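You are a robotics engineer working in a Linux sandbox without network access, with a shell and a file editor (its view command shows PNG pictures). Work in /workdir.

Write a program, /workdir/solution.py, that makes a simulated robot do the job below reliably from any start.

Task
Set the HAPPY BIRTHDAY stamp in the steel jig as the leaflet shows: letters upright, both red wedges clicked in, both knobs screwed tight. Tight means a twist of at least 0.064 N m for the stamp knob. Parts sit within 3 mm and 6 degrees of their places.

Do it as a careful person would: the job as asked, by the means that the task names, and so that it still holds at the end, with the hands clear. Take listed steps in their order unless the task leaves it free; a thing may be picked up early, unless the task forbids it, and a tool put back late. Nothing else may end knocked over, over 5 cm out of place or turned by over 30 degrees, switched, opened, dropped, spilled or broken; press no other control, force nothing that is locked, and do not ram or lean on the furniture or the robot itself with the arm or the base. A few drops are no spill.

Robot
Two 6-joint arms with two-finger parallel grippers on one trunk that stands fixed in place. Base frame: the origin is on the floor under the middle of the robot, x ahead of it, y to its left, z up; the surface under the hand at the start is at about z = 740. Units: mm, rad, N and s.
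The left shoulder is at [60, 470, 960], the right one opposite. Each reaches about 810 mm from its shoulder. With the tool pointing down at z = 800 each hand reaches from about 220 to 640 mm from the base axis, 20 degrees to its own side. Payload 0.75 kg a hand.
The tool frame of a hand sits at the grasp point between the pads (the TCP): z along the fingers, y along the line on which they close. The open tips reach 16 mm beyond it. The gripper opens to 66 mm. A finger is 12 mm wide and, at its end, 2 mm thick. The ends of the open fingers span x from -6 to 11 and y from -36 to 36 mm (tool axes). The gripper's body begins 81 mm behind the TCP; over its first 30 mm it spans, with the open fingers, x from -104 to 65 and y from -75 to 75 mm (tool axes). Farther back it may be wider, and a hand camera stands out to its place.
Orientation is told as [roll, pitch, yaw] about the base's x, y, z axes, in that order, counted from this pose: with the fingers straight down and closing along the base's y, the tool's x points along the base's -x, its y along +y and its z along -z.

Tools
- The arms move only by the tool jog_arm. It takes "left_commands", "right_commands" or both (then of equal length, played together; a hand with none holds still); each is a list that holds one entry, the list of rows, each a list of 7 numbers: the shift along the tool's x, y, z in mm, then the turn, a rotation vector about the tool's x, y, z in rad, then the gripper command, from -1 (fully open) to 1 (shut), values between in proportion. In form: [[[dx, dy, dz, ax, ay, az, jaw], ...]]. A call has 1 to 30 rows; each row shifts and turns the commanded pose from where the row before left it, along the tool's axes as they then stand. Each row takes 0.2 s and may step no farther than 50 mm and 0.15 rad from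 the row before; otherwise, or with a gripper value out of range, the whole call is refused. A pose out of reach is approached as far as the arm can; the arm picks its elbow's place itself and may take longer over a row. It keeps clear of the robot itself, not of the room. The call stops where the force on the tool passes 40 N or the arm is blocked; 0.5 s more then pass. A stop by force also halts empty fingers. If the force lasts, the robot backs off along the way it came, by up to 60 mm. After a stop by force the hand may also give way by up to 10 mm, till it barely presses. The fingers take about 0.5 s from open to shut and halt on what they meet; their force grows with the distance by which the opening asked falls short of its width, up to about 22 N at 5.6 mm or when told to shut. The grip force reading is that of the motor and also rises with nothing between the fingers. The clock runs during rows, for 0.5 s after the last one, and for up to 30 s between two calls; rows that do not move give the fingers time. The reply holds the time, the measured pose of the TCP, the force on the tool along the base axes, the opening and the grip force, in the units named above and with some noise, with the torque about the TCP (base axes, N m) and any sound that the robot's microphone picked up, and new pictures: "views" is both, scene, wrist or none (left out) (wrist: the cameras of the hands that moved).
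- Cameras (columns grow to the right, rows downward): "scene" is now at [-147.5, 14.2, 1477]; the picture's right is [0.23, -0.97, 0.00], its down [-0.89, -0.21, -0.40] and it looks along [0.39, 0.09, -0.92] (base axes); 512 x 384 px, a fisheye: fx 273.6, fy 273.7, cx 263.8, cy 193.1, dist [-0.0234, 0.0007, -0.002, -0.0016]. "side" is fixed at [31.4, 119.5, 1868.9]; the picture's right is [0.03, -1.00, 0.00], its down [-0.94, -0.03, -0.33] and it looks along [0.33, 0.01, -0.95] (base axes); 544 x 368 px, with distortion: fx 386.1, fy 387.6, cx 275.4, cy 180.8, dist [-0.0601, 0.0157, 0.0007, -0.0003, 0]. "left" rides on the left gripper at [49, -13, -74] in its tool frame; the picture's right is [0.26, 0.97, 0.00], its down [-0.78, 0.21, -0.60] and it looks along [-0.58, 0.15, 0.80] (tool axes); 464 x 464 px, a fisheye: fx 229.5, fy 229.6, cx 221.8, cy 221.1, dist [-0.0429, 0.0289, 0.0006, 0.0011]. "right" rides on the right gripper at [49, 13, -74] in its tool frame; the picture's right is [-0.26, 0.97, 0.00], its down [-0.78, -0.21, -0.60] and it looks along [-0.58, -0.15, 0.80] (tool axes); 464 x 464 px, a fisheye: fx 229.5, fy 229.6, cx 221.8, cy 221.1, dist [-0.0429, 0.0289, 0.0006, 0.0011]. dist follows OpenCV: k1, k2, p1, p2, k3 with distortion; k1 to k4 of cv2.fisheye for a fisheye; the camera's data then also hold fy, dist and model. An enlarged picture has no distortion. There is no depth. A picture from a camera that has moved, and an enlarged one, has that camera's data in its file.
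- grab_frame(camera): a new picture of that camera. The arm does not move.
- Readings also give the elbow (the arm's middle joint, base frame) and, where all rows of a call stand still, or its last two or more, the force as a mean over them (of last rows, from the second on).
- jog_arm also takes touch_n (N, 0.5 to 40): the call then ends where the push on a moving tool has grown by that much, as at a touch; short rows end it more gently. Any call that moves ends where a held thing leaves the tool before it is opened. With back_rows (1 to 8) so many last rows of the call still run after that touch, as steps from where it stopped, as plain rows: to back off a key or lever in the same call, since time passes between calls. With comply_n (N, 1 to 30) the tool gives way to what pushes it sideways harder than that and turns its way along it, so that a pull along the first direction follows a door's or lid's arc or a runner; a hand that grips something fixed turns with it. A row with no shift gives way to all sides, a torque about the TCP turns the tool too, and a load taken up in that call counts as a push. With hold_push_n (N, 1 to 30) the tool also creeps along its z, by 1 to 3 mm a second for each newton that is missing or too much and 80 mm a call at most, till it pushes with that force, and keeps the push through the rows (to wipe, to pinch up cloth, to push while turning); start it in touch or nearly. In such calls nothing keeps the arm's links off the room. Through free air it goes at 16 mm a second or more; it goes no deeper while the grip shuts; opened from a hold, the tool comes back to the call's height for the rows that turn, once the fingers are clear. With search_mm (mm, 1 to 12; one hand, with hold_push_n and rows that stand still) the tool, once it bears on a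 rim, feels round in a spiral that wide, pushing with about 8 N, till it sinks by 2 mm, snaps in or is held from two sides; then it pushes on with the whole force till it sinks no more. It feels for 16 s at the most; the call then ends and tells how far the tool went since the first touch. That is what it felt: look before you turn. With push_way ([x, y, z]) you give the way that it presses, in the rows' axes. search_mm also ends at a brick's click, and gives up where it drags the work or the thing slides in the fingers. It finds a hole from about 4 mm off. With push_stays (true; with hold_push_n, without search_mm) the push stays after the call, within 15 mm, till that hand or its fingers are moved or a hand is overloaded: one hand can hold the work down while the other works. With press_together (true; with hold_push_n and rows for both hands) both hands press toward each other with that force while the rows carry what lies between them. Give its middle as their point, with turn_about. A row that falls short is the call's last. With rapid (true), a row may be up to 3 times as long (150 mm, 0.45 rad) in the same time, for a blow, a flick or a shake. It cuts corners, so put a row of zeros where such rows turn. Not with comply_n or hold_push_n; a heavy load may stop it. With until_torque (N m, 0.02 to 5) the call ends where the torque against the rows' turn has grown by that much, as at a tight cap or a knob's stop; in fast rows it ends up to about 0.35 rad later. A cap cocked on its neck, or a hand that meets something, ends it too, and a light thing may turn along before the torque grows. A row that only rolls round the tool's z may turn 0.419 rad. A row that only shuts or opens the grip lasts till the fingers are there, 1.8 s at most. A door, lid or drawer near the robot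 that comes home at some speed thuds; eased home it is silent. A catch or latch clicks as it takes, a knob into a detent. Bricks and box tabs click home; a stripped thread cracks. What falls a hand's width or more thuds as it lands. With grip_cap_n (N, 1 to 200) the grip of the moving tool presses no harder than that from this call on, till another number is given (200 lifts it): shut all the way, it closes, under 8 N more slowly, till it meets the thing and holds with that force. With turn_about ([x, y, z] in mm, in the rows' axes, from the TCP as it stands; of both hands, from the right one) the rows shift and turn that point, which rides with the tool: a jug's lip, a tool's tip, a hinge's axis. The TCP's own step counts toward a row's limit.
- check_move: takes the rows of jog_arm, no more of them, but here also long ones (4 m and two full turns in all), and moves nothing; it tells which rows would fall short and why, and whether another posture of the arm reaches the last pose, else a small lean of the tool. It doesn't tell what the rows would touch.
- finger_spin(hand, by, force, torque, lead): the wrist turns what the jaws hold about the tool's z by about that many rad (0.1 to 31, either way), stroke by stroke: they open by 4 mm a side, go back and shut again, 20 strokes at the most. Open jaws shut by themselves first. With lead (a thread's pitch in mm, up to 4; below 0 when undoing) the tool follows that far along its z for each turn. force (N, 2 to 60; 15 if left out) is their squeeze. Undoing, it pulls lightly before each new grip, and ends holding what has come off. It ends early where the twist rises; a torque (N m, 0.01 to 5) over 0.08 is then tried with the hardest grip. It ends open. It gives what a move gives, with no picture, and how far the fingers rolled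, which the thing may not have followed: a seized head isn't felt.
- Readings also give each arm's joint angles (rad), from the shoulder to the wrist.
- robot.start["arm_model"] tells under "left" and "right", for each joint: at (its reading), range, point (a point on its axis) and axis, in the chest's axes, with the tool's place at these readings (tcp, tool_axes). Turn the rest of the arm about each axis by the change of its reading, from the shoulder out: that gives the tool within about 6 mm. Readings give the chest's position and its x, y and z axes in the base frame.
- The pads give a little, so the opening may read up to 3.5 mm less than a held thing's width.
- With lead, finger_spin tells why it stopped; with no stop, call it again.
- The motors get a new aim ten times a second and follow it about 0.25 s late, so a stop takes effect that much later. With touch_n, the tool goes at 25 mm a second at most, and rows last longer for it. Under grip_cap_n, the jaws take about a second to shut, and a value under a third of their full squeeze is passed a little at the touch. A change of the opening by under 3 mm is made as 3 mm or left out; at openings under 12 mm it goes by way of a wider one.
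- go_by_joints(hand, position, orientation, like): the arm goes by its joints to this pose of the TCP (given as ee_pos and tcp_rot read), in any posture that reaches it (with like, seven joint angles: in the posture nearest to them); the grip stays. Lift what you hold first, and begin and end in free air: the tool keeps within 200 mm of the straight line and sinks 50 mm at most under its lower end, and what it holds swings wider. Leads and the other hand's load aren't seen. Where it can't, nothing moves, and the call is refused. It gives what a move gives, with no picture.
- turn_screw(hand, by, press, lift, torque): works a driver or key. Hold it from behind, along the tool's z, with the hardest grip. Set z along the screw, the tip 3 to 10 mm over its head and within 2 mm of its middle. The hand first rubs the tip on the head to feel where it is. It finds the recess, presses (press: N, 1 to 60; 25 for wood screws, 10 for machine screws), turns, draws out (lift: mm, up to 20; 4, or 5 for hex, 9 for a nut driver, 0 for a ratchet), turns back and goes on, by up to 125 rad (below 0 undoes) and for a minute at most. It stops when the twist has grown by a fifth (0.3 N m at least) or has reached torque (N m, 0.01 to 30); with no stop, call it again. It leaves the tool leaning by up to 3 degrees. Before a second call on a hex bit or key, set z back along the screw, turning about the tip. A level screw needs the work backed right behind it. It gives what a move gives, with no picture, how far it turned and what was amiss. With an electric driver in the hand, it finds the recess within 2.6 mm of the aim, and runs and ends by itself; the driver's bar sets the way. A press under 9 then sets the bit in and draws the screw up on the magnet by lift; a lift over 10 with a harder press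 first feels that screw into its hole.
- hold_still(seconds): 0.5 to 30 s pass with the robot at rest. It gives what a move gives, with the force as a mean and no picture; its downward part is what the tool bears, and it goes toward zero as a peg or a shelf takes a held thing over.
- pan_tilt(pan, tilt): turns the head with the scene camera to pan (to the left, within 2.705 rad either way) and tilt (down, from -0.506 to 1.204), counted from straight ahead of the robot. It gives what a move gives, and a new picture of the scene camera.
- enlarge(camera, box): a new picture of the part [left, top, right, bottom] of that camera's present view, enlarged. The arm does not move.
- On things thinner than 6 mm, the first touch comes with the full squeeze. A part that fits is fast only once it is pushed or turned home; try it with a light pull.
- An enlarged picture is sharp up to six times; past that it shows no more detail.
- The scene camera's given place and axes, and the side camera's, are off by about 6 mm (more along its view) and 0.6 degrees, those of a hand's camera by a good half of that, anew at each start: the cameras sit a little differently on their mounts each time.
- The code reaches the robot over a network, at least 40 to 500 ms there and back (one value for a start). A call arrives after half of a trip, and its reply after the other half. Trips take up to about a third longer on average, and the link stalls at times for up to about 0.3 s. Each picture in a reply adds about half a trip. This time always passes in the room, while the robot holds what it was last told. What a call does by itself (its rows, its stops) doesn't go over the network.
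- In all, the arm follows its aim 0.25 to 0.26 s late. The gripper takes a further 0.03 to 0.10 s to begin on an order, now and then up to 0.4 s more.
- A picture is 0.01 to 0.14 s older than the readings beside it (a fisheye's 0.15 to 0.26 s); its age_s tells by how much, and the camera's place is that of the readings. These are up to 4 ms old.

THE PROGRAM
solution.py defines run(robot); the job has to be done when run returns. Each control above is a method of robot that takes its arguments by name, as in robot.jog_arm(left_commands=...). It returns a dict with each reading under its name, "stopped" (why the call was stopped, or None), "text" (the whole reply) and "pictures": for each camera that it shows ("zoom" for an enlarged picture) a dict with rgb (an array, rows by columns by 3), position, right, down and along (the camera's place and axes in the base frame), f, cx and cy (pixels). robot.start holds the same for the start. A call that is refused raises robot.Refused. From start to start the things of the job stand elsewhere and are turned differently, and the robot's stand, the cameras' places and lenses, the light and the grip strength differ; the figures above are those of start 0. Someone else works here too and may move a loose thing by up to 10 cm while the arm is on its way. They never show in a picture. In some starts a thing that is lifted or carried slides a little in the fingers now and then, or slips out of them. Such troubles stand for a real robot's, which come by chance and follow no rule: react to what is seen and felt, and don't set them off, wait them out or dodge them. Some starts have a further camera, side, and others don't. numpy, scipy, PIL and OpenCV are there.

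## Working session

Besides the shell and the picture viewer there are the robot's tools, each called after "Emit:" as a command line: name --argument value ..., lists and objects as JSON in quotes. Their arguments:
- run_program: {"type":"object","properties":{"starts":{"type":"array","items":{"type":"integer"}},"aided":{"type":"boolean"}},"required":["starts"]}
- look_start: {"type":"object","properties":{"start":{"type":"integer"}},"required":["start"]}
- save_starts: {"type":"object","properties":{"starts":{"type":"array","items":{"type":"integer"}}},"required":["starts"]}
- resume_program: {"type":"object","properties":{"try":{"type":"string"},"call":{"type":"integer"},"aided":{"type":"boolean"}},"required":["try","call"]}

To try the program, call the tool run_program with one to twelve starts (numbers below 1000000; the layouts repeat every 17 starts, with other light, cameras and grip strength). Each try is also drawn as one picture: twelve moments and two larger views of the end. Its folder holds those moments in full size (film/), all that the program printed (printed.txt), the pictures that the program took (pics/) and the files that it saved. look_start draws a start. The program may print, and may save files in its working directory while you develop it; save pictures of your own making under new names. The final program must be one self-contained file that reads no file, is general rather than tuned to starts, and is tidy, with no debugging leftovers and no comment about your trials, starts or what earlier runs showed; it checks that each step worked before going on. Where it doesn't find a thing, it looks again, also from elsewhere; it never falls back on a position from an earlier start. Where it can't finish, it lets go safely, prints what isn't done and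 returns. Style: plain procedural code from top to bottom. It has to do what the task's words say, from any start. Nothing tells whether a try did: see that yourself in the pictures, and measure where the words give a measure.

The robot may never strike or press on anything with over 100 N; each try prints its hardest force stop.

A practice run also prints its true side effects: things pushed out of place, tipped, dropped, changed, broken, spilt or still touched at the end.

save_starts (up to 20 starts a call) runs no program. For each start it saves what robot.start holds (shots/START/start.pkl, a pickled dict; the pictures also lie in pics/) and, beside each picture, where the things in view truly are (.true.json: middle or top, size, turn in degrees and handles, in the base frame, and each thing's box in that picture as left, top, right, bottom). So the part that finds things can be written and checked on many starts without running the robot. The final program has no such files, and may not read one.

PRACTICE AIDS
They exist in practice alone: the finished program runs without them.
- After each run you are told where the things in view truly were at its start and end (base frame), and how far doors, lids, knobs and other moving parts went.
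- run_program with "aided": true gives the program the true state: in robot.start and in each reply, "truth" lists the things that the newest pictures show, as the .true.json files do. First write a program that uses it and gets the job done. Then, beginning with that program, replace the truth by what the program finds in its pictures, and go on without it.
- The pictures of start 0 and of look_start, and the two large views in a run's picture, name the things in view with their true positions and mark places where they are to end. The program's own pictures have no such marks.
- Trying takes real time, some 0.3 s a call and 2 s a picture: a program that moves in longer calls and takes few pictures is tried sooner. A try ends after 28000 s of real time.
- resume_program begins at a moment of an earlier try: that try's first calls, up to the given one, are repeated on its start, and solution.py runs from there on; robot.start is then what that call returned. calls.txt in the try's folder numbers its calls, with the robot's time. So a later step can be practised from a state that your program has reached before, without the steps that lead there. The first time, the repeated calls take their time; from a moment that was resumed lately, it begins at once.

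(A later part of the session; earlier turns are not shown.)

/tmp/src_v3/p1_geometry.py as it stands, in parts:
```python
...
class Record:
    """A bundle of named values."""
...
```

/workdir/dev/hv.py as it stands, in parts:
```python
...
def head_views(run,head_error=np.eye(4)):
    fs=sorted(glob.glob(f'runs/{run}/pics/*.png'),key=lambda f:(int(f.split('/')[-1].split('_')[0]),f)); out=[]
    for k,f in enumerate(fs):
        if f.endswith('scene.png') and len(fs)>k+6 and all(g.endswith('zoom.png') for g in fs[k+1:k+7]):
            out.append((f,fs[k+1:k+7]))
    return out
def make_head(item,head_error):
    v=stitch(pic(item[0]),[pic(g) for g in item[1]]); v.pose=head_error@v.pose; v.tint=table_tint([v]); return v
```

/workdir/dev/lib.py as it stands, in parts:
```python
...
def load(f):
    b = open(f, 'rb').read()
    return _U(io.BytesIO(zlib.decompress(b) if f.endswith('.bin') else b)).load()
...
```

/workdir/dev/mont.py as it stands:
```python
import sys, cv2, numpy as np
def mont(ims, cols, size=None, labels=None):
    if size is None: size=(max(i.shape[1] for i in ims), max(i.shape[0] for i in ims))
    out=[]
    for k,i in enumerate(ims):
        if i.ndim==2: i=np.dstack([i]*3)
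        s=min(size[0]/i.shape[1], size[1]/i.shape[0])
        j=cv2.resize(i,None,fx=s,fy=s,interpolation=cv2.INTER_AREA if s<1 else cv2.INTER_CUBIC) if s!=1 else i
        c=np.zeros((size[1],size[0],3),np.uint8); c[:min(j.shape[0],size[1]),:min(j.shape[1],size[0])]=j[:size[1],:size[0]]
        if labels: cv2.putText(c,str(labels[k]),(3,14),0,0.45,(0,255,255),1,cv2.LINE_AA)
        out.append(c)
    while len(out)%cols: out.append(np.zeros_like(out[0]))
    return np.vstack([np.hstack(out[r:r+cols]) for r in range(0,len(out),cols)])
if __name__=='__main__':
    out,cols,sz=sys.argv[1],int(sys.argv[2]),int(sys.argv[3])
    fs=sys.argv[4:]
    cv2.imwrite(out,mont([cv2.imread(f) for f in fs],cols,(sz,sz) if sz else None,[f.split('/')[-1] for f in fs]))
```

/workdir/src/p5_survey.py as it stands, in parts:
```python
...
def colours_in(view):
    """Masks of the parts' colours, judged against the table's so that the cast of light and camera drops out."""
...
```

```bash
cd /workdir; cat src/pa_skills.py src/pb_search.py
```

```text
# ---------------------------------------------------------------- measuring with a hand's camera

def finger_solids(side):
    (tip_xs, root_xs), (tip_ys, root_ys), (tip_z, root_z) = FINGER
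    root = block(root_xs, side * np.array(root_ys), (root_z,))
    return [np.vstack([root, end]) for end in (block(tip_xs, side * np.array(tip_ys), (tip_z,)),
                                               block((-22, 33), (9 * side, 26 * side), (-62,)))]


FINGER_FACES = {side: [faces_of(solid) for solid in finger_solids(side)] for side in (-1, 1)}
ON_TABLE = (3, 3, 1, 0.4, 0.4, 5)
IN_HAND = (2, 0.4, 2, 0.7, 5, 0.7)


def apart(thing, other):
    return norm(middle_of(thing) - middle_of(other))


def end_for_end(thing):
    middle = thing.kind.shape.middle
    return thing.pose @ rigid(middle, np.pi * X) @ rigid(-middle)


def screens_near(cell, thing):
    return [(faces, other.pose, 0.3) for other in cell.things for faces in other.kind.shape.faces
            if other is not thing and not other.doubtful
            and apart(thing, other) < thing.kind.radius + other.kind.radius + 40]


def measure(cell, arm, view, thing, spread, axes=None):
    """Fit a thing's pose in a hand's view. Keeps it and returns the share of edges found if that is enough, else 0."""
    screens = [(faces, arm.tool @ rigid(side * arm.width / 2 * Y), 0.7)
               for side, solids in FINGER_FACES.items() for faces in solids]
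    pose, share = fit([view], thing.kind.shape, thing.pose, spread, axes, screens + screens_near(cell, thing))
    if share < 0.4:
        return 0.0
    thing.pose = pose
    if thing is arm.load:
        arm.hold = inv(arm.tool) @ pose
    return share


def view_on(cell, arm, thing):
    return hand_view(cell, arm, around(middle_of(thing), min(thing.kind.radius + 18, 90)))


def misread(view, thing):
    """Whether a view shows a stamp to have another sign, or to be turned another way, than it was taken to."""
    seen = thing_of(thing.kind, thing.pose)
    if thing.sign is None or not identify(view, seen, 2, 90) or seen.lead < 0.03:
        return False
    return seen.sign != thing.sign or (seen.sign != FLOWER and seen.pose[:3, 0] @ thing.pose[:3, 0] < 0.5)


def doubt(thing, reason):
    """Mark a part as one to be looked for anew, and give the trouble that this is."""
    thing.set, thing.doubtful, thing.examined = False, True, False
    return Trouble(f'the {thing.kind.name} {reason}')


def confirm(cell, arm, thing):
    """Measure a part before it is gripped, and make sure that it lies as the plan took it to."""
    view = view_on(cell, arm, thing)
    spread = np.multiply(ON_TABLE, (1, 1, 1, 1, 1, 0.3) if thing.kind is FRAME else 1)
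    share = measure(cell, arm, view, thing, spread)
    if thing.kind is WEDGE and not thing.examined:
        pose, thing.pose = thing.pose, end_for_end(thing)
        if measure(cell, arm, view, thing, spread) > max(share, 0.6):
            thing.examined = True
            raise Trouble('the wedge lies the other way round')
        thing.pose = pose
    if share < (0.4 if thing.examined else 0.55) or misread(view, thing):
        raise doubt(thing, 'is not as it was seen')


def see_load(cell, arm, view):
    """Measure how the hand holds its load."""
    spread = np.multiply(IN_HAND, (1, 1, 1, 1, 0.4, 1) if arm.load.kind is FRAME else 1)
    share = 0.0
    for width in (1, 3):
        before = arm.hold
        found = measure(cell, arm, view, arm.load, width * spread, arm.tool)
        arm.hold, share = (arm.hold, found) if found > share + 0.1 else (before, share)
        arm.load.pose = arm.tool @ arm.hold
        if share > 0.8:
            break
    return share


def check_load(cell, arm, view=None):
    if arm.width < 8:
        raise Trouble(f'the {arm.load.kind.name} has slipped out of the fingers')
    if not see_load(cell, arm, view or view_on(cell, arm, arm.load)):
        raise Trouble(f'the {arm.load.kind.name} is not seen between the fingers')


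def slants():
    """Many turns of a hand that points more or less down."""
    spin, lean, roll = np.random.default_rng(2).uniform(0, (360, 60, 360), (2500, 3)).T * DEG
    return about(Z, spin) @ about(Y, lean) @ about(Z, roll) @ DOWN


def go_to_best(cell, tools, costs):
    """Take an open hand to the cheapest of these poses that has room to spare. Returns its arm and the pose."""
    choices = []
    for arm in cell.arms:
        joints = joints_for(arm, tools)
        totals = costs + strain(joints) + 0.3 * arm.parked
        best = [k for k in np.argsort(totals)[:300] if np.isfinite(totals[k])]
        gaps = arm_clearance(arm, joints[best], WIDE_OPEN, obstacles(cell), 13)
        choices += [(totals[k], arm, tools[k]) for k, gap in zip(best, gaps) if gap > 12]
    if not choices:
        raise Trouble('no hand can get to a place')
    _, arm, tool = min(choices, key=lambda choice: choice[0])
    arm.opening = WIDE_OPEN
    travel(cell, arm, tool)
    return arm, tool


def look_at(cell, point, way, distance, reach):
    """A view of what is within reach of a point, by a hand that is a distance off and sees it from about this way."""
    tools = rigid(point) @ slants() @ rigid(-distance * Z)
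    sights = unit(carry(tools, (49, 0, -74)) - point)
    arm, _ = go_to_best(cell, tools, 4 * norm(sights - unit(way), axis=1))
    return hand_view(cell, arm, around(point, reach))


# ---------------------------------------------------------------- picking up and putting down

def take(cell, move):
    """Look at a part from above it, grip it and lift it."""
    arm, thing = move.arm, move.thing
    arm.opening = WIDE_OPEN
    travel(cell, arm, hover(thing.pose @ move.approach))
    confirm(cell, arm, thing)
    tool = thing.pose @ move.approach
    lift = max(TABLE + 3 - carry(tool, block(FINGER[0][0], (-15, 15), FINGER[2][:1]))[:, 2].min(), 0)
    tool = raised(tool, lift)
    thing.examined = False
    set_jaws(cell, arm, min(move.width + 2 * move.gap, WIDE_OPEN))
    glide(cell, arm, hover(tool), raised(tool, 18))
    settle(cell, arm, raised(tool, 9), 2.0)
    settle(cell, arm, tool, 1.3)
    set_jaws(cell, arm, 0.0)
    if not -4.5 < arm.width - move.width < move.gap:
        raise doubt(thing, 'is not between the fingers')
    arm.load, arm.hold = thing, rigid(-lift * tool[2, :3]) @ inv(move.grasp)
    glide(cell, arm, hover(tool))
    check_load(cell, arm)


def rise(cell, arm):
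    """Lift a hand that is low down straight up, as far as the arm can."""
    if carry(arm.goal, FINGERTIP)[2] < TABLE + 70:
        way = line(arm.goal, hover(arm.goal), 8)
        glide(cell, arm, *way[np.isfinite(joints_for(arm, way)).all(1)][-1:], touching=True)


def let_go(cell, arm, gap=JAW_GAP):
    """Open the jaws and lift the hand clear."""
    ease(cell, arm)
    arm.load = None
    set_jaws(cell, arm, min(arm.width + 2 + 2 * gap, WIDE_OPEN) if arm.opening == 0 else arm.opening)
    rise(cell, arm)
    set_jaws(cell, arm, WIDE_OPEN)


def check_room(cell, arm, pose):
    """Make sure that the hand, as it now holds its load, can put it in a pose."""
    joints = joints_for(arm, (pose @ inv(arm.hold))[None])
    if not np.isfinite(joints).all() or arm_clearance(arm, joints, arm.width + 6, obstacles(cell, arm.load), 1) < -1.5:
        raise Trouble(f'the {arm.load.kind.name} has shifted too far in the fingers')


def set_down(cell, arm, target):
    thing, tool = arm.load, target @ inv(arm.hold)
    glide(cell, arm, hover(tool), raised(tool, 8))
    settle(cell, arm, raised(tool, 3), 2.0)
    glide(cell, arm, raised(tool, -2))
    let_go(cell, arm)
    thing.pose = target


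def put_down(cell, arm, target):
    travel(cell, arm, hover(target @ inv(arm.hold)))
    check_load(cell, arm)
    check_room(cell, arm, target)
    set_down(cell, arm, target)


def put_aside(cell, arm):
    """Put the load down at any free place, however it is held."""
    thing = arm.load
    see_load(cell, arm, view_on(cell, arm, thing))
    as_held = Record(grasps=inv(arm.hold)[None], widths=np.array([arm.width + 1]))
    for rests in (None, [resting(thing.kind.shape, thing.pose)]):
        stages, fees = stages_for(cell, thing, rests)
        poses = stages[:, None] @ thing.kind.twins
        costs = grasp_costs(arm, as_held, poses, obstacles(cell, thing), JAW_GAP)[..., 0] + fees[:, None]
        if np.isfinite(costs).any():
            target = poses.reshape(-1, 4, 4)[costs.argmin()]
            travel(cell, arm, hover(target @ inv(arm.hold)))
            return set_down(cell, arm, target)
    raise Trouble(f'there is no place to put the {thing.kind.name} down')


def free_hands(cell):
    """After a trouble, leave both hands empty, open and clear of things."""
    for arm in cell.arms:
        if arm.load:
            ease(cell, arm)
            rise(cell, arm)
            if arm.width > 8:
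                put_aside(cell, arm)
            else:
                cell.things.remove(arm.load)
        if arm.opening < WIDE_OPEN:
            let_go(cell, arm)


def make_room(cell, thing):
    """Move the loose neighbour away that most hinders the gripping of a part."""
    def hindrance(other):
        freed = np.isfinite(pick_costs(cell, thing, obstacles(cell, thing, other))[0]).any()
        return apart(thing, other) + 150 * (other.sign in cell.homes) + 200 * (not freed)

    near = [other for other in loose(cell) if other is not thing and not other.doubtful and apart(thing, other) < 150]
    if np.isfinite(pick_costs(cell, thing, obstacles(cell, thing, *near))[0]).any():
        for other in sorted(near, key=hindrance):
            move = plan_move(cell, other)
            if move:
                cell.shifted.add(other.sign)
                take(cell, move)
                return put_down(cell, move.arm, move.target)
    raise doubt(thing, 'cannot be reached')


def bring(cell, parts, goal=None, extra=0.0):
    """Get the handiest of some parts into the hand that can put it in a goal, or else in any free place.

    It goes by way of the table if need be. Returns that arm and the pose to put the part in.
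    """
    for _ in range(7):
        moves = [move for move in (plan_move(cell, thing, goal, extra) for thing in parts) if move]
        if not moves:
            make_room(cell, parts[0])
            continue
        move = min(moves, key=lambda move: move.cost)
        take(cell, move)
        if move.last:
            return move.arm, move.target
        put_down(cell, move.arm, move.target)
        parts = [move.thing]
    raise Trouble(f'there is no way to bring the {parts[0].kind.name}')


# ---------------------------------------------------------------- keeping track of the parts

ROWS = {SLOT_MIDDLE: FLOWER + 'HAPPY' + FLOWER, -SLOT_MIDDLE: 'BIRTHDAY'}
PARTS = Counter([('stamp', sign) for row in ROWS.values() for sign in row]
                + [(name, None) for name in ('frame', 'wedge', 'wedge', 'knob', 'knob')])


def loose(cell):
    return [thing for thing in cell.things if not thing.set and thing.kind not in (JIG, LEAFLET)]


def lacking(cell):
    """The names of the parts, and of the spare stamps, that are not accounted for."""
    wanted = PARTS + Counter(('stamp', sign) for sign in cell.homes)
    found = Counter((thing.kind.name, thing.sign) for thing in cell.things if not thing.doubtful)
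    return {name for name, _ in wanted - found}


def near_jig(cell, thing, margin):
    """Whether a part comes within a margin of the jig, seen from above."""
    corners = carry(inv(cell.jig.pose) @ thing.pose, thing.kind.shape.corners)
    return thing.kind is not FRAME and (np.abs(corners[:, :2]) < (127 + margin, 53 + margin)).all(1).any()


def look_again(cell):
    """Survey the table with the head camera, keeping what the hands have found out about parts that lie as before."""
    earlier = loose(cell)
    known = [thing for thing in cell.things if thing not in earlier]
    found = survey(head_view(cell), cell.bounds, known)
    cell.things = known + found
    cell.jig = next((thing for thing in cell.things if thing.kind is JIG), None)
    if cell.jig is None:
        raise Trouble('the jig is not found')
    for thing in loose(cell):
        thing.doubtful = near_jig(cell, thing, 0) or thing.kind in STAMPS and not (thing.sign and upright(thing))
    for old in earlier:
        same = [thing for thing in found if thing.kind.name == old.kind.name and apart(old, thing) < old.kind.radius / 2]
        for thing in same[:1]:
            thing.doubtful |= old.doubtful
            if old.examined:
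                vars(thing).update(vars(old))
        if not same and old.doubtful and near_jig(cell, old, 0):
            cell.things.append(old)


def scan(cell, spot):
    """The unknown things that a hand's camera shows round a spot on the table."""
    view = look_at(cell, spot, Z, 170, 150)
    for arm, side in itertools.product([arm for arm in cell.arms if not arm.parked], (-1, 1)):
        fingers = silhouette(view, finger_solids(side), arm.tool @ rigid(side * arm.width / 2 * Y))
        view.rgb = np.where(cv2.dilate(fingers, np.ones((15, 15), np.uint8))[..., None], 255, view.rgb)
    found = survey(view, np.clip([spot[:2] - 150, spot[:2] + 150], *cell.bounds), cell.things)
    for thing in found:
        thing.doubtful = True
    return found


def pose_in(cell, views, thing):
    """The kind and pose of a part, however it lies, that best fit some views, and the share of its edges found."""
    middle, screens = middle_of(thing), screens_near(cell, thing)
    if thing.kind is not FRAME:
        places, scores = middle + level_grid(*[np.arange(-24, 25, 3)] * 2, 0).reshape(-1, 1, 3), 0
        places = places + np.multiply.outer(np.arange(-15, 37, 3), Z)
        for view in views:
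            free = colours_in(view)['red' if thing.kind is WEDGE else 'wood']
            for other in cell.things:
                if other is not thing and not other.doubtful and other.kind not in (JIG, FRAME, LEAFLET):
                    claim(view, free, other)
            blur = 10 * view.focal[0] / norm(middle - origin(view.pose))
            scores = scores + sample(cv2.GaussianBlur(free.astype(np.float32), (0, 0), blur), project(view, places))
        middle = places.reshape(-1, 3)[(scores - norm(places - middle, axis=2) / 300).argmax()]
    turns = rigid(middle, GUESSES[:200, 3:] * (0.08 if thing.kind is FRAME else 1.4)) @ rigid(-origin(thing.pose))
    trials = [(kind, turn @ thing.pose @ rigid(-kind.shape.middle), 0)
              for kind in (STAMPS if thing.kind in STAMPS else [thing.kind]) for turn in turns]
    for spread, keep in ((4, 20), (3, 6), (1.5, 1)):
        spread = np.repeat([spread, spread * 60 / thing.kind.radius], 3)
        trials = [(kind, *fit(views, kind.shape, pose, spread, None, screens)) for kind, pose, _ in trials]
        trials = sorted(trials, key=lambda trial: -trial[2])[:keep]
    return trials[0]


def read_stamp(cell, stamp, views):
    """Read a stamp that may have its top at either end. Unread, it is taken to have its top at the lower end."""
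    stamp.sign, stamp.lead = None, 0.0
    for closer in (False, False, True, True):
        way = stamp.pose[:3, 2]
        if closer and way[2] > -0.5:
            views = [look_at(cell, carry(stamp.pose, STAMP_HEIGHT * Z), way + 0.7 * Z, 70, 35)]
        if any([identify(view, stamp, 2, 90) for view in views]):
            return
        stamp.pose = end_for_end(stamp)
    if stamp.pose[2, 2] > 0:
        stamp.pose = end_for_end(stamp)


def examine(cell, thing):
    """Look closely at a part from two sides, and strike it off if it is not there. A stamp on its face is turned up."""
    for _ in range(3):
        side = cell.random.uniform(0, 2 * np.pi)
        views = [look_at(cell, middle_of(thing), carry(about(Z, side + turn), (0.55, 0, 1)), 50 + thing.kind.radius,
                         thing.kind.radius + 30) for turn in (0, np.pi)]
        thing.kind, thing.pose, share = pose_in(cell, views, thing)
        twice = any(apart(thing, other) < 8 for other in cell.things if other is not thing and not other.doubtful
                    and other.kind.name == thing.kind.name)
        if share < 0.5 or twice:
            return cell.things.remove(thing)
        thing.doubtful, thing.examined = False, True
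        if thing.kind in STAMPS:
            read_stamp(cell, thing, views)
        if thing.sign or thing.kind not in STAMPS:
            return
        thing.doubtful = True
        put_down(cell, *bring(cell, [thing]))


def take_stock(cell):
    """Account for all parts: by the head camera, then by the hands' cameras. What has fallen on the jig is taken off."""
    look_again(cell)
    spots = [origin(cell.jig.pose), *level_grid((330, 600), range(-480, 500, 240), TABLE).reshape(-1, 3)]
    while lacking(cell):
        unsure = [thing for thing in loose(cell) if thing.kind.name in lacking(cell) and not thing.examined
                  and (thing.doubtful or not spots)]
        if unsure:
            examine(cell, min(unsure, key=lambda thing: thing.lead))
        elif spots:
            cell.things += scan(cell, spots.pop(0))
        else:
            break
    cell.things = [thing for thing in cell.things if not (thing.doubtful and near_jig(cell, thing, 0))]
    for thing in loose(cell):
        if thing.sign and ('stamp', thing.sign) not in PARTS and upright(thing):
            cell.homes.setdefault(thing.sign, thing.pose)
        if near_jig(cell, thing, -1):
            put_down(cell, *bring(cell, [thing]))
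    cell.unsure = False


def find(cell, name, sign=None):
    """The loose parts of this name and sign."""
    if cell.unsure:
        take_stock(cell)
    parts = [thing for thing in loose(cell) if (thing.kind.name, thing.sign) == (name, sign) and not thing.doubtful]
    if not parts:
        raise Trouble(f'no {name} {sign} is found' if sign else f'no {name} is found')
    return parts
```

```bash
cd /workdir; cat src/pc_steps.py src/pz_main.py; cat dev/hook.py dev/hook2.py dev/build.sh
```

```text
# ---------------------------------------------------------------- the leaflet's steps

SLOT_SLACK = 7.5
THREAD_TOP, PITCH, STROKE_STEP = 23.0, 1.0, 0.1
KNOB_SPREAD = (1, 1, 2, 1.5, 1.5, 0.1)


def fetch_hemmed_in(cell):
    """Move out those parts that the hands could no longer get at once the jig is filled."""
    for name, sign in PARTS:
        for thing in find(cell, name, sign):
            boxes = obstacles(cell, *[other for other in loose(cell) if other.sign not in cell.homes])
            boxes += boxes_of([thing_of(FINISHED, raised(cell.jig.pose, JIG_HEIGHT))])
            if thing.kind is not FRAME and pick_costs(cell, thing, boxes)[0].min() > 6:
                put_down(cell, *bring(cell, [thing]))


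def sits_at(pose, place, slack, degrees=5.0):
    """Whether a pose is within a slack along each axis, and within some degrees, of a place."""
    error = inv(place) @ pose
    return (np.abs(origin(error)) < slack).all() and norm(turn_of(error)) < degrees * DEG


def set_frame(cell):
    """Lower the frame between the jig's stops, feeling for the way in if it lands on one of them."""
    arm, goal = bring(cell, find(cell, 'frame'), raised(cell.jig.pose, JIG_HEIGHT))
    frame = arm.load
    travel(cell, arm, raised(goal @ inv(arm.hold), 45))
    check_load(cell, arm)
    check_room(cell, arm, goal)
    tool = goal @ inv(arm.hold)
    glide(cell, arm, raised(tool, 25), raised(tool, 16))
    settle(cell, arm, raised(tool, 12), 1.0)
    glide(cell, arm, raised(tool, 3), stride=2.5)
    for radius in (0, 2, 4, 6):
        feel_round(cell, arm, raised(tool, max(-miss(arm, tool)[2] - 7, -1)), radius)
        check_load(cell, arm)
        say('  LOWER', radius, origin(inv(goal) @ frame.pose), turn_of(inv(goal) @ frame.pose) / DEG)
        if sits_at(frame.pose, goal, (6, 6, 2), 1.5):
            break
    let_go(cell, arm)
    if not measure(cell, arm, view_on(cell, arm, frame), frame, (2, 2, 2, 1, 1, 1)):
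        raise doubt(frame, 'is not seen on the jig')
    if not sits_at(frame.pose, goal, (5, 5, 3), 1.6):
        frame.examined = True
        raise Trouble('the frame does not sit in the jig')
    frame.set = True
    cell.frame, cell.seat = frame, rigid((*origin(frame.pose)[:2], goal[2, 3]), heading(frame.pose) * Z)


def see_frame(cell, arm, view):
    cell.frame.pose = cell.seat
    if not measure(cell, arm, view, cell.frame, (1.5, 1.5, 1.5, 0.3, 0.3, 0.4)):
        raise Trouble('the frame is not seen in the jig')


def see_both(cell, arm):
    """Measure the load and the frame in one picture."""
    view = hand_view(cell, arm, around(carry(arm.load.pose, 8 * Z), 48))
    check_load(cell, arm, view)
    see_frame(cell, arm, view)


def see_in_frame(cell, arm, thing, place, slack, spread=(2, 1, 2, 1, 2, 2)):
    """Make sure that a part sits at a place in the frame's axes. Returns its pose in these."""
    view = hand_view(cell, arm, around(carry(cell.seat @ place, thing.kind.shape.middle), 48))
    see_frame(cell, arm, view)
    thing.pose = cell.frame.pose @ place
    seen = measure(cell, arm, view, thing, spread, cell.frame.pose) and not misread(view, thing)
    say('  IN FRAME', origin(inv(cell.frame.pose) @ thing.pose) - origin(place), turn_of(inv(cell.frame.pose @ place) @ thing.pose) / DEG)
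    if seen and sits_at(thing.pose, cell.frame.pose @ place, slack):
        return inv(cell.frame.pose) @ thing.pose
    thing.pose = cell.frame.pose @ place
    if thing.set and cell.failures < 2:
        raise Trouble(f'the {thing.kind.name} is not seen in its place')
    raise doubt(thing, 'does not sit in its place')


def slot_costs(kind, height, least, best, most):
    """Further costs for the grasps that put a part into a slot.

    The right hand does it, closing across the slot and leaning in from the arrows' end.
    """
    lean = np.arctan2(-kind.grasps[:, 0, 2], -kind.grasps[:, 2, 2]) / DEG
    fine = ((np.abs(kind.grasps[:, 1, 1]) > 0.9) & (np.abs(carry(kind.grasps, FINGERTIP)[:, 2] - height) < 1)
            & (lean > least) & (lean < most) & ((kind.grasps[:, 0, 0] > 0) | (kind is WEDGE)))
    return [np.full(len(lean), np.inf), np.where(fine, ((lean - best) / 25) ** 2, np.inf)]


def enter_slot(cell, arm, place):
    """Put the load into a slot at a place in the frame's axes. Returns the tool's pose for that place.

    The load goes in tilted, its low edge first. That edge slides to the slot's wall, and then the load is righted.
    """
    def tool_for(height, shift=0.0, tilt=0.0):
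        edge = rigid(origin(place) - 10 * Y)
        tilted = edge @ rigid((0, shift, height), tilt * DEG * X) @ inv(edge)
        return cell.frame.pose @ tilted @ place @ inv(arm.hold)

    travel(cell, arm, tool_for(48))
    for _ in range(3):
        for height in (10, 5):
            see_both(cell, arm)
            check_room(cell, arm, cell.frame.pose @ place)
            settle(cell, arm, tool_for(FRAME_HEIGHT + height, 1.8, 6), 1.8, origin(arm.hold))
        glide(cell, arm, tool_for(FRAME_HEIGHT - 4.5, 1.8, 6), tool_for(FRAME_HEIGHT - 5.5, -2.5, 6),
              tool_for(FRAME_HEIGHT - 9, -1), stride=2.5)
        if miss(arm, tool_for(FRAME_HEIGHT - 4), origin(arm.hold))[2] > 0:
            glide(cell, arm, tool_for(0), stride=4, touching=True)
            if miss(arm, tool_for(4), origin(arm.hold))[2] > 0:
                return tool_for(0)
        glide(cell, arm, tool_for(FRAME_HEIGHT + 14), touching=True)
    raise Trouble(f'the {arm.load.kind.name} does not go into its slot')


def set_stamp(cell, y, number):
    """Put a row's next stamp in at the slot's free end, and slide the row along to make room for what follows."""
    row = ROWS[y]
    lengths = [24 if sign == FLOWER else 16 for sign in row] + [0]
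    stamps = find(cell, 'stamp', row[number])
    entry = cell.seat @ rigid((SLOT_END - SLOT_SLACK - lengths[number] / 2, y, 0))
    arm, goal = bring(cell, stamps, entry, slot_costs(stamps[0].kind, 23, 14, 24, 46))
    stamp, place = arm.load, inv(cell.seat) @ goal
    tool = enter_slot(cell, arm, place)
    slide = lengths[number + 1] + SLOT_SLACK
    way = -cell.frame.pose[:3, 0]
    tool = rigid(slide * way) @ tool
    glide(cell, arm, rigid(way) @ tool, stride=4, touching=True)
    short = way @ miss(arm, tool, origin(arm.hold))
    if short > 1:
        glide(cell, arm, rigid(min(short + 1.5, 7) * way) @ tool, stride=4, touching=True)
    let_go(cell, arm, 3.5)
    for k, other in enumerate(cell.rows[y]):
        other.pose = cell.seat @ rigid((SLOT_END - SLOT_SLACK - slide - sum(lengths[k:number + 1]) + lengths[k] / 2, y, 0))
    see_in_frame(cell, arm, stamp, rigid(-slide * X) @ place, (5, 2.5, 2.5))
    stamp.set = True
    cell.rows[y].append(stamp)


def set_wedge(cell, y):
    """Put a wedge in at a row's end, and press it down with the shut fingers till it clicks."""
    if not (y in cell.wedges and cell.wedges[y][0].set):
        wedges = find(cell, 'wedge')
        arm, goal = bring(cell, wedges, cell.seat @ rigid((SLOT_END - SLOT_SLACK, y, 0)), slot_costs(WEDGE, 28, 20, 45, 60))
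        wedge, place, cell.clicks = arm.load, inv(cell.seat) @ goal, 0
        enter_slot(cell, arm, place)
        wedge.set, wedge.pose, cell.wedges[y] = True, goal, (wedge, raised(place, 1))
        let_go(cell, arm, 3.5)
    wedge, place = cell.wedges[y]
    if cell.clicks:
        return
    tools = rigid(carry(wedge.pose, 68 * Z)) @ slants() @ rigid(-FINGERTIP)
    arm, tool = go_to_best(cell, tools, 6 * np.arccos(-tools[:, 2, 2]))
    see_in_frame(cell, arm, wedge, place, (3.5, 2.5, 4.5))
    tool = rigid(carry(wedge.pose, 39.5 * Z) - carry(tool, FINGERTIP)) @ tool
    set_jaws(cell, arm, 0.0)
    glide(cell, arm, raised(tool, 25), raised(tool, 10))
    settle(cell, arm, raised(tool, 4), 1.5)
    reply = glide(cell, arm, raised(tool, -1))
    for force in range(5, 31, 4):
        if cell.clicks or norm(reply[arm.name + '_ft_force']) > 31:
            break
        reply = follow(cell, arm, np.tile(joints_for(arm, arm.goal), (3, 1)), push=force)
        say('PRESS', force, miss(arm, tool), reply[arm.name + '_ft_force'], turn_of(tool @ inv(arm.tool)) / DEG)
    ease(cell, arm)
    glide(cell, arm, raised(tool, 30), touching=True)
    set_jaws(cell, arm, WIDE_OPEN)
    if not cell.clicks:
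        raise Trouble('the wedge has not clicked')


def mount_knob(cell, x):
    """Stand a knob on a stud."""
    knobs = find(cell, 'knob')
    by_head = np.where(KNOB.widths < 30, 0, np.inf)
    arm, goal = bring(cell, knobs, cell.seat @ rigid((x, 0, THREAD_TOP)), [by_head, by_head])
    knob, place = arm.load, inv(cell.seat) @ raised(goal, -THREAD_TOP)

    def tool_for(height):
        return cell.frame.pose @ raised(place, height) @ inv(arm.hold)

    def is_on():
        return miss(arm, tool_for(STUD_TOP - 2.5), origin(arm.hold))[2] > 0

    travel(cell, arm, tool_for(55))
    for _ in range(4):
        for height in (8, 3):
            see_both(cell, arm)
            check_room(cell, arm, goal)
            settle(cell, arm, tool_for(STUD_TOP + height), 1.2, origin(arm.hold))
        glide(cell, arm, tool_for(THREAD_TOP - 2), stride=2.5)
        for radius in (1.2, 2.2):
            if not is_on():
                feel_round(cell, arm, tool_for(THREAD_TOP - 2), radius)
        if is_on():
            let_go(cell, arm)
            see_in_frame(cell, arm, knob, raised(place, THREAD_TOP), 3.0, KNOB_SPREAD)
            knob.set, cell.knobs[x] = True, knob
            return
        glide(cell, arm, tool_for(STUD_TOP + 12), touching=True)
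    raise Trouble('the knob does not go onto its stud')


def stroke_at(cell, knob, stud):
    """The arm that can best turn a knob on a stud, and its tool's poses along a clockwise stroke, in the stud's axes."""
    choices, boxes = [], obstacles(cell, knob)
    for arm, lean in itertools.product(cell.arms, range(-40, 41, 5)):
        grasps = about(Z, -STROKE_STEP * np.arange(130)) @ rigid(33 * Z, lean * DEG * Y) @ DOWN @ rigid(-FINGERTIP)
        low, high = (joints_for(arm, raised(stud, height) @ grasps) for height in (FRAME_HEIGHT, THREAD_TOP + 28))
        fine = (strain(low) < 0.65) & (strain(high) < 0.95)
        fine[fine] = arm_clearance(arm, low[fine], 44, boxes, 6) > 5
        runs, count = ndimage.label(fine[:-1] & fine[1:] & (np.abs(np.diff(low, axis=0)).max(1) < 0.3))
        for steps in (np.flatnonzero(runs == run + 1) for run in range(count)):
            spare = max(len(steps) - 30, 0) // 2
            steps = steps[spare:spare + 30]
            if len(steps) > 7:
                choices.append((abs(lean) / 12 + 20 / (len(steps) - 3) + strain(low[steps]).max(), arm, grasps[steps]))
    if not choices:
        raise Trouble('no hand can turn the knob')
    return min(choices, key=lambda choice: choice[0])[1:]


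def turn_once(cell, arm, path):
    """Grip a knob, turn it along a path till its twist rises, let go and turn back.

    Returns the turn and the twist that the wrist bore at its end.
    """
    def twist_in(reply):
        return arm.tool[:3, 2] @ reply[arm.name + '_moment']

    def reached():
        return norm(path - arm.joints, axis=1).argmin()

    settle(cell, arm, tool_at(arm, path[0]), 1.5)
    set_jaws(cell, arm, 0.0)
    if not 23 < arm.width < 31:
        raise Trouble('the fingers have not got the knob')
    reply = follow(cell, arm, path[:-4], push=4, until_torque=0.1)
    if reply['stopped']:
        reply = follow(cell, arm, np.vstack([arm.joints, path[reached() + 1:][:3]]), push=4)
    twist = -twist_in(reply)
    if twist > 0.12:
        say('  twist', twist)
        twist = min(twist, -twist_in(follow(cell, arm, np.vstack([arm.joints, path[reached() + 1:][:1]]), push=4)))
    steps = reached()
    ease(cell, arm)
    set_jaws(cell, arm, 44)
    follow(cell, arm, np.vstack([joints_for(arm, arm.goal), path[steps::-1]]))
    return steps * STROKE_STEP, twist


def set_knob(cell, x):
    """Put a knob on a stud, and turn it stroke by stroke till it is down and has twice taken a firm twist."""
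    if not (x in cell.knobs and cell.knobs[x].set):
        mount_knob(cell, x)
    knob, stud = cell.knobs[x], cell.seat @ rigid(x * X)
    arm, stroke = stroke_at(cell, knob, stud)
    say('STROKE', arm.name, len(stroke), np.arccos(min(1, -stroke[0, 2, 2])) / DEG)
    arm.opening = WIDE_OPEN
    travel(cell, arm, raised(stud, THREAD_TOP + 28) @ stroke[0])
    arm.opening = 44
    height, turned, twists = (inv(stud) @ knob.pose)[2, 3], 0.0, [0.05]
    while turned < 9 * 2 * np.pi and len(twists) < 120:
        height = see_in_frame(cell, arm, knob, rigid((x, 0, height)), 4.0, KNOB_SPREAD)[2, 3]
        say('  height %.2f turned %.1f twist %.2f' % (height, turned, twists[-1]))
        if height < FRAME_HEIGHT + 1.3 and np.median(twists[-3:]) > np.median(twists) + 0.11:
            return let_go(cell, arm)
        sunk = np.arange(len(stroke)) * STROKE_STEP * PITCH / (2 * np.pi)
        turn, twist = turn_once(cell, arm, joints_for(arm, raised(cell.frame.pose @ rigid((x, 0, height)) @ stroke, -sunk)))
        turned += turn
        twists.append(twist)
    raise Trouble('the knob does not get tight')


# ---------------------------------------------------------------- the job

def restore_spares(cell):
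    """Put back a spare stamp that the hands have moved, or that a falling part has toppled or spun round."""
    take_stock(cell)
    for stamp in loose(cell):
        home = cell.homes.get(stamp.sign)
        if home is not None and not sits_at(stamp.pose, home, 25, 22):
            if stamp.sign in cell.shifted or not upright(stamp) or sits_at(stamp.pose, home, 25, 180):
                put_down(cell, *bring(cell, [stamp], home))


def check_rows(cell):
    """Read the finished rows once more with the head camera."""
    view = head_view(cell)
    for stamp in itertools.chain(*cell.rows.values()):
        say('final', stamp.sign, likeness(view, stamp.pose, [stamp.sign], 4).max())
        if likeness(view, stamp.pose, [stamp.sign], 4).max() < 0.6:
            raise Trouble(f'the stamp {stamp.sign} is not seen in its place')


def attempt(cell, step, *arguments):
    """Try a step till it has worked, starting over with free hands and a new look after each trouble."""
    for cell.failures in range(8):
        try:
            if cell.failures:
                free_hands(cell)
            step(cell, *arguments)
            return True
        except (Trouble, cell.robot.Refused, ValueError, IndexError) as trouble:
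            say('TROUBLE', trouble, '' if isinstance(trouble, Trouble) else traceback.format_exc())
            cell.trouble, cell.unsure = str(trouble), True
    return False


def withdraw(cell):
    free_hands(cell)
    park(cell, *cell.arms)


def run(robot):
    cell = Record(robot=robot, arms=[arm_of(robot.start, name) for name in SIDES], head_error=np.eye(4),
                  bounds=((200, -640), (900, 700)), things=[], unsure=True, homes={}, shifted=set(),
                  jig=None, frame=None, seat=None, rows={y: [] for y in ROWS}, wedges={}, knobs={}, clicks=0,
                  random=np.random.default_rng(0), failures=0, trouble=None)
    steps = [('calibrating', calibrate), ('getting the parts within reach', fetch_hemmed_in),
             ('putting the frame into the jig', set_frame)]
    steps += [(f'setting {sign} in {row}', set_stamp, y, k) for y, row in ROWS.items() for k, sign in enumerate(row)]
    steps += [(f'clicking the wedge in after {row}', set_wedge, y) for y, row in ROWS.items()]
    steps += [(f'screwing the {name} knob tight', set_knob, -side * STUD_X) for name, side in SIDES.items()]
    steps += [('leaving the spare stamps as they were', restore_spares), ('checking the rows', check_rows)]
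    while steps and attempt(cell, *steps[0][1:]):
        steps.pop(0)
    if steps:
        print(f'Stopped because {cell.trouble}. Not done: ' + '; '.join(step[0] for step in steps))
    if not attempt(cell, withdraw):
        print(f'The hands are not clear because {cell.trouble}.')


# ======== development hook
import pickle, time, traceback, copy
np.set_printoptions(suppress=True, linewidth=220, precision=2)
DEV = Record(step=0, log=[], calls=0, t=0.0, moves=[], cell=None, truth=None, n=0, t0=time.time())
class _Spy:
    def __init__(s, robot): s.r = robot; s.start = robot.start; s.Refused = robot.Refused
    def __getattr__(s, name):
        f = getattr(s.r, name)
        def g(**kw):
            DEV.calls += 1
            r = f(**kw)
            DEV.t = r.get('time_s', DEV.t)
            if r.get('truth'): DEV.truth = r['truth']
            if name not in ('enlarge', 'grab_frame'): DEV.log.append((DEV.calls, name, kw, {k: v for k, v in r.items() if k not in ('pictures', 'text', 'truth')}))
            odd = [l for l in r['text'].split('\n') if not l.startswith(('stops so far', 'time_s', 'left_', 'right_', 'chest', 'head pan', 'left joints', 'right joints'))]
            if name not in ('enlarge', 'grab_frame', 'pan_tilt') and (odd or r['stopped']): say('REPLY', name, {k: v for k, v in kw.items() if 'commands' not in k}, r['stopped'], odd)
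            return r
        return g
def say(*a): print(f'[{DEV.calls} {DEV.t:.0f}s]', *a, flush=True)
def _wrap(name, after=None, before=None):
    f = globals().get(name)
    if f is None: return
    def g(*a, **k):
        b = before(*a, **k) if before else None
        r = f(*a, **k)
        if after: after(r, b, *a, **k)
        return r
    globals()[name] = g
def _keep(name, x):
    with open(name, 'wb') as f: _P(f).dump(x)
def _state(cell):
    return {k: v for k, v in vars(cell).items() if k != 'robot'}
def _adjust_before(cell, head, shots, fingers, stamps, reach):
    if reach == 50: _keep('cal.pkl', (_state(cell), head, shots, fingers, stamps, DEV.truth0))
_wrap('adjust', lambda r, b, cell, *a: say('adjust', a[-1], r, *[(arm.offsets / DEG, origin(inv(arm.nominal_mount) @ arm.mount), turn_of(inv(arm.nominal_mount) @ arm.mount) / DEG) for arm in cell.arms]) if a[-1] == 4 else None, _adjust_before)
_wrap('follow', lambda r, b, cell, arm, path, *a, **k: DEV.moves.append((arm.name, DEV.calls, *b, path[-1].copy(), arm.joints.copy(), arm.lean.copy(), len(path), bool(k), bool(arm.load))), lambda cell, arm, path, *a, **k: (arm.joints.copy(), arm.lean.copy()))
def _surveyed(r, b, view, *a):
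    things = r
    say('survey', {k: sum(t.kind.name == k for t in things) for k in ('leaflet', 'jig', 'frame', 'wedge', 'knob')}, ''.join(sorted((t.sign or '?') + ('' if upright(t) else '_') for t in things if t.kind.name == 'stamp')), [(t.kind.name, t.sign, middle_of(t).round()) for t in things if t.kind in STAMPS and not (t.sign and upright(t))])
    if DEV.truth:
        c = np.array([middle_of(t)[:2] for t in things])
        e = np.array([c[norm(c - t['centre'][:2], axis=1).argmin()] - t['centre'][:2] for t in DEV.truth if 'centre' in t])
        say('  vs truth', np.median(e, 0), np.sort(norm(e, axis=1))[-4:])
    _draw(view, [(t.kind.shape, t.pose) for t in things], [], 'survey')
_wrap('survey', _surveyed)
def _draw(view, items, screens, tag):
    im = (255 * (view.rgb[..., ::-1] / 255.) ** 0.75).astype(np.uint8).copy()
    for k, (shape, pose) in enumerate(items):
        for u in project(view, carry(pose, shape.points[edges_in_view(view, shape, pose, list(screens))])):
            cv2.circle(im, tuple(np.round(u * 16).astype(int)), 18, (0, 255, 255), -1, cv2.LINE_AA, 4)
    DEV.n += 1
    cv2.imwrite(f'v{DEV.calls:04d}_{DEV.n:03d}_{tag}.jpg', im, [cv2.IMWRITE_JPEG_QUALITY, 88])
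_wrap('head_view', before=lambda cell: setattr(DEV, 'cell', cell))
import io, base64, zlib
_KINDS = dict(L=LETTER_STAMP, F=FLOWER_STAMP, FRAME=FRAME, WEDGE=WEDGE, KNOB=KNOB, JIG=JIG, LEAFLET=LEAFLET)
_KINDS['Record'] = Record
class _P(pickle.Pickler):
    def persistent_id(s, o): return next((k for k, v in _KINDS.items() if v is o), None)
    def reducer_override(s, o): return (Record, (), vars(o)) if isinstance(o, Record) else NotImplemented
class _U(pickle.Unpickler):
    def persistent_load(s, k): return _KINDS[k]
    def find_class(s, m, n): return Record if n == 'SimpleNamespace' else super().find_class(m, n)
def _dump(cell):
    for arm in cell.arms: arm.lens.rgb = np.zeros(arm.lens.rgb.shape, np.uint8)
    b = io.BytesIO(); _P(b).dump((DEV.step, DEV.calls, _state(cell))); return zlib.compress(b.getvalue())
RESUME = None #RESUME
if RESUME:
    RESUME = _U(io.BytesIO(zlib.decompress(base64.b64decode(RESUME)))).load()
    arm_of = lambda *a: None
_attempt = attempt
def attempt(cell, step, *a):
    DEV.step += 1
    if RESUME:
        if DEV.step < RESUME[0]: return True
        if DEV.step == RESUME[0]:
            vars(cell).update(RESUME[2]); DEV.calls = RESUME[1]; DEV.cell = cell
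            for arm in cell.arms: vars(arm).setdefault('push', 0.0)
            if 'experiment' in globals():
                experiment(cell); raise SystemError('experiment over')
    open('ck%04d_%02d.bin' % (DEV.calls, DEV.step), 'wb').write(_dump(cell))
    say('STEP', DEV.step, step.__name__, *a)
    return _attempt(cell, step, *a)
exec(open('/workdir/dev/hook2.py').read())
_run = run
def run(robot):
    DEV.truth0 = robot.start.get('truth')
    try:
        _run(_Spy(robot))
    except Exception:
        traceback.print_exc(file=__import__('sys').stdout)
    finally:
        say('end; real %.0f s' % (time.time() - DEV.t0))
        _keep('moves.pkl', DEV.moves); _keep('log.pkl', DEV.log)
        if DEV.cell:
            DEV.step += 1; open('ck%04d_%02d.bin' % (DEV.calls, DEV.step), 'wb').write(_dump(DEV.cell))
_fit = fit
def fit(views, shape, pose, spread, axes=None, screens=()):
    r = _fit(views, shape, pose, spread, axes, screens)
    DEV.fit = (views, shape, pose, spread, axes, screens, r)
    return r
def _measured(ok, b, cell, arm, view, thing, spread, axes=None):
    _, shape, pose, _, _, screens, (p, share) = DEV.fit
    A = np.eye(3) if axes is None else axes[:3, :3]
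    tag = thing.kind.name + (thing.sign or '').replace('*', 'f') + ('H' if thing is arm.load else '')
    say('  fit', arm.name[0], tag, 'share %.2f' % share, (carry(p, shape.middle) - carry(pose, shape.middle)) @ A, turn_of(p @ inv(pose)) @ A / DEG, 'z %.1f w %.1f' % (p[2, 3] - TABLE, arm.width))
    _draw(view, [(shape, p)], screens, tag)
    _keep(f'f{DEV.calls:04d}_{DEV.n:03d}.pkl', (cv2.imencode('.png', view.rgb)[1], {k: v for k, v in vars(view).items() if k != 'rgb'}, thing.kind.name, thing.sign, pose, spread, axes, screens, p, share))
_wrap('measure', _measured)
def _planned(m, b, cell, thing, *a):
    say('PLAN', thing.kind.name, thing.sign, origin(thing.pose)[:2].round(), m and (m.arm.name, 'tilt %.0f' % (np.arccos(-(thing.pose @ m.approach)[2, 2]) / DEG), m.width, round(float(m.gap), 1), bool(m.last), origin(m.target)[:2].round(), round(float(m.cost), 1)))
_wrap('plan_move', _planned)
_wrap('settle', lambda r, b, cell, arm, tool, tol, point=FINGERTIP: say('    settle', DEV.calls - b, miss(arm, tool, point), turn_of(tool @ inv(arm.tool)) / DEG) if DEV.calls - b > 3 else None, lambda *a: DEV.calls)
_wrap('glide', lambda r, b, cell, arm, *tools, **k: say('    glide', len(tools), 'miss', miss(arm, tools[-1], origin(arm.hold)), turn_of(tools[-1] @ inv(arm.tool)) / DEG, r[arm.name + '_ft_force']) if arm.load and (len(tools) > 2 or k.get('touching')) else None)
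def _posed(r, b, cell, views, thing):
    say('  POSE', r[0].name, 'share %.2f' % r[2], carry(r[1], r[0].shape.middle), 'was', middle_of(thing), 'axes z', r[1][2, :3], 'cpu %.0f' % (time.process_time() - b))
    for view in views: _draw(view, [(r[0].shape, r[1])], screens_near(cell, thing), 'pose')
    _keep(f'e{DEV.calls:04d}.pkl', (_state(cell), views, thing, r))
_wrap('pose_in', _posed, lambda *a: time.process_time())
_wrap('read_stamp', lambda r, b, cell, stamp, views: say('  READ', stamp.sign, '%.2f' % stamp.lead, stamp.pose[2, :3]))
_wrap('put_aside', before=lambda cell, arm: say('  ASIDE', arm.load.kind.name))
_wrap('make_room', before=lambda cell, thing: say('  MAKE ROOM', thing.kind.name, thing.sign))
#!/bin/bash
# usage: build.sh [checkpoint.bin [experiment.py]]
cd /workdir
python3 - "$@" <<'P'
import glob,sys,base64
s=''.join(open(f).read() for f in sorted(glob.glob('src/p*.py')))
h=open('dev/hook.py').read().replace("exec(open('/workdir/dev/hook2.py').read())",open('dev/hook2.py').read())
if len(sys.argv)>1: h=h.replace("RESUME = None #RESUME","RESUME = %r"%base64.b64encode(open(sys.argv[1],'rb').read()))
if len(sys.argv)>2: h+=open(sys.argv[2]).read()
open('solution.py','w').write(s+h)
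compile(s+h,'solution.py','exec')
P
```

```bash
cd /workdir; cat dev/t_leaf.py dev/hv.py dev/lib.py dev/sum.sh dev/pl.sh; ls runs | tail -20; ls runs/026_start109 | head -30
```

```text
exec(open('/workdir/dev/lib.py').read()); exec(open('/workdir/dev/hv.py').read())
ims=[]
for run in sorted(glob.glob('runs/02[5-9]*')):
    name=run.split('/')[1]
    hv=head_views(name); cell=cell_at(sorted(glob.glob(run+'/ck*_02.bin'))[0])
    out=[]
    for k,item in enumerate(hv[:2]):
        v=make_head(item, cell.head_error if k else np.eye(4)); colours=colours_in(v)
        teal = ndimage.minimum_filter(ndimage.binary_fill_holes(ndimage.maximum_filter(colours['teal'], 15)), 15)
        evidence = [np.where(teal, 1, -1).astype(np.float32)]
        for blob in blobs_in(teal, 20000):
            _, pose, score = best_match(v, evidence, blob, [DRAWING], np.arange(-120, -59, 3) * DEG)
            out.append((k,round(score,2),origin(pose).round() if pose is not None else None))
    print(name,out)
    im=v.rgb[:500,500:1400,::-1].copy(); im2=im.copy(); im2[colours['teal'][:500,500:1400]]=(255,0,0); im2[(teal&~colours['teal'])[:500,500:1400]]=(255,128,128)
    ims.append(cv2.resize(im2,None,fx=.5,fy=.5))
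cv2.imwrite('/tmp/m.png',np.vstack([np.hstack(ims[k:k+4]) for k in range(0,12,4)]))
import json
from PIL import Image
def pic(f):
    j=json.load(open(f[:-4]+'.json')); j['rgb']=np.array(Image.open(f).convert('RGB')); return view_of(j)
def head_views(run,head_error=np.eye(4)):
    fs=sorted(glob.glob(f'runs/{run}/pics/*.png'),key=lambda f:(int(f.split('/')[-1].split('_')[0]),f)); out=[]
    for k,f in enumerate(fs):
        if f.endswith('scene.png') and len(fs)>k+6 and all(g.endswith('zoom.png') for g in fs[k+1:k+7]):
            out.append((f,fs[k+1:k+7]))
    return out
def make_head(item,head_error):
    v=stitch(pic(item[0]),[pic(g) for g in item[1]]); v.pose=head_error@v.pose; v.tint=table_tint([v]); return v
import sys, glob, pickle, time
sys.path.insert(0, '/workdir/dev')
for _f in sorted(glob.glob('/workdir/src/p*.py')): exec(compile(open(_f).read(), _f, 'exec'))
from mont import mont
np.set_printoptions(suppress=True, linewidth=200, precision=2)
def overlay(view, items, screens=(), gamma=0.7, scale=1.0):
    im = cv2.resize((255*(view.rgb[..., ::-1]/255.)**gamma).astype(np.uint8), None, fx=scale, fy=scale, interpolation=cv2.INTER_CUBIC)
    for shape, pose, col in items:
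        for u in project(view, carry(pose, shape.points[edges_in_view(view, shape, pose, list(screens))])):
            cv2.circle(im, tuple(np.round(((u + .5)*scale - .5)*16).astype(int)), 13, col, -1, cv2.LINE_AA, 4)
    return im
def survey_log(s):
    return pickle.load(open(glob.glob(f'/workdir/runs/00[89]_start{s}/log.pkl')[0], 'rb'))
import io, zlib
def say(*a): print(*a)
_KINDS = dict(L=LETTER_STAMP, F=FLOWER_STAMP, FRAME=FRAME, WEDGE=WEDGE, KNOB=KNOB, JIG=JIG, LEAFLET=LEAFLET, Record=Record)
class _U(pickle.Unpickler):
    def persistent_load(s, k): return _KINDS[k]
    def find_class(s, m, n): return Record if n == 'SimpleNamespace' else super().find_class(m, n)
def load(f):
    b = open(f, 'rb').read()
    return _U(io.BytesIO(zlib.decompress(b) if f.endswith('.bin') else b)).load()
def cell_at(f): return Record(**load(f)[2])
#!/bin/bash
for r in "$@"; do echo "== $r"; grep -E "TROUBLE|LOWER|POSE|READ|ASIDE|MAKE ROOM|STROKE|Stopped|not clear|Traceback|Error|REPLY" $r/printed.txt | grep -v "torque grew" | cut -c1-220 | head -${N:-40}; done
#!/bin/bash
awk -v lo=$2 -v hi=$3 '{split($1,a,"["); n=a[2]+0; if (n>=lo && n<=hi) print}' runs/$1*/printed.txt | cut -c1-${W:-190}
009_start30
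009_start31
009_start32
009_start33
023_start101
023_start102
023_start103
023_start104
025_start101
025_start102
025_start103
025_start104
026_start105
026_start106
026_start107
026_start108
026_start109
026_start110
026_start111
026_start112
cal.pkl
calls.txt
ck0000_01.bin
ck0063_02.bin
ck0077_03.bin
ck0225_04.bin
ck0226_05.bin
e0145.pkl
e0158.pkl
e0164.pkl
e0176.pkl
e0188.pkl
e0200.pkl
e0212.pkl
e0225.pkl
f0079_004.pkl
f0087_005.pkl
f0089_006.pkl
f0098_007.pkl
f0105_008.pkl
f0107_009.pkl
f0117_010.pkl
f0124_011.pkl
f0126_012.pkl
film
film.png
log.pkl
moves.pkl
pics
printed.txt
```

```bash
cd /workdir; cat > dev/t_leaf2.py <<'E'
exec(open('/workdir/dev/lib.py').read()); exec(open('/workdir/dev/hv.py').read())
import os
if not os.path.exists('/tmp/heads.pkl'):
    H={}
    for run in sorted(glob.glob('runs/*_start*')):
        name=run.split('/')[1]
        try: hv=head_views(name)
        except Exception as e: print(name,e); continue
        if hv:
            v=make_head(hv[0],np.eye(4)); H[name]=vars(v)
    pickle.dump(H,open('/tmp/heads.pkl','wb'))
H=pickle.load(open('/tmp/heads.pkl','rb'))
print(len(H),list(H))
E
python3 dev/t_leaf2.py
```

```text
36 ['007_start0', '007_start13', '007_start3', '008_start17', '008_start18', '008_start19', '008_start20', '008_start21', '008_start22', '008_start23', '008_start24', '008_start25', '009_start26', '009_start27', '009_start28', '009_start29', '009_start30', '009_start31', '009_start32', '009_start33', '023_start101', '023_start102', '023_start103', '023_start104', '025_start101', '025_start102', '025_start103', '025_start104', '026_start105', '026_start106', '026_start107', '026_start108', '026_start109', '026_start110', '026_start111', '026_start112']
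```

View /workdir/runs/026_start109/v0007_001_survey.jpg

```text
The path /workdir/runs/026_start109/v0007_001_survey.jpg does not exist. Please provide a valid path.
```

```bash
cd /workdir; ls runs/026_start109 | grep survey; cat > dev/t_leaf3.py <<'E'
exec(open('/workdir/dev/lib.py').read())
H=pickle.load(open('/tmp/heads.pkl','rb'))
ims=[]
for name in ['026_start109','026_start105','008_start24','026_start111']:
    v=Record(**H[name]); c=colours_in(v)
    im=v.rgb[::2,::2,::-1].copy(); im2=im.copy(); im2[c['teal'][::2,::2]]=(255,0,0)
    ims.append(np.hstack([im,im2]))
cv2.imwrite('/tmp/m.png',np.vstack(ims))
E
python3 dev/t_leaf3.py
```

```text
v0010_001_survey.jpg
v0070_002_survey.jpg
v0077_003_survey.jpg
v0141_013_survey.jpg
v0153_016_survey.jpg
v0172_021_survey.jpg
v0184_024_survey.jpg
v0196_027_survey.jpg
v0208_030_survey.jpg
v0220_033_survey.jpg
```

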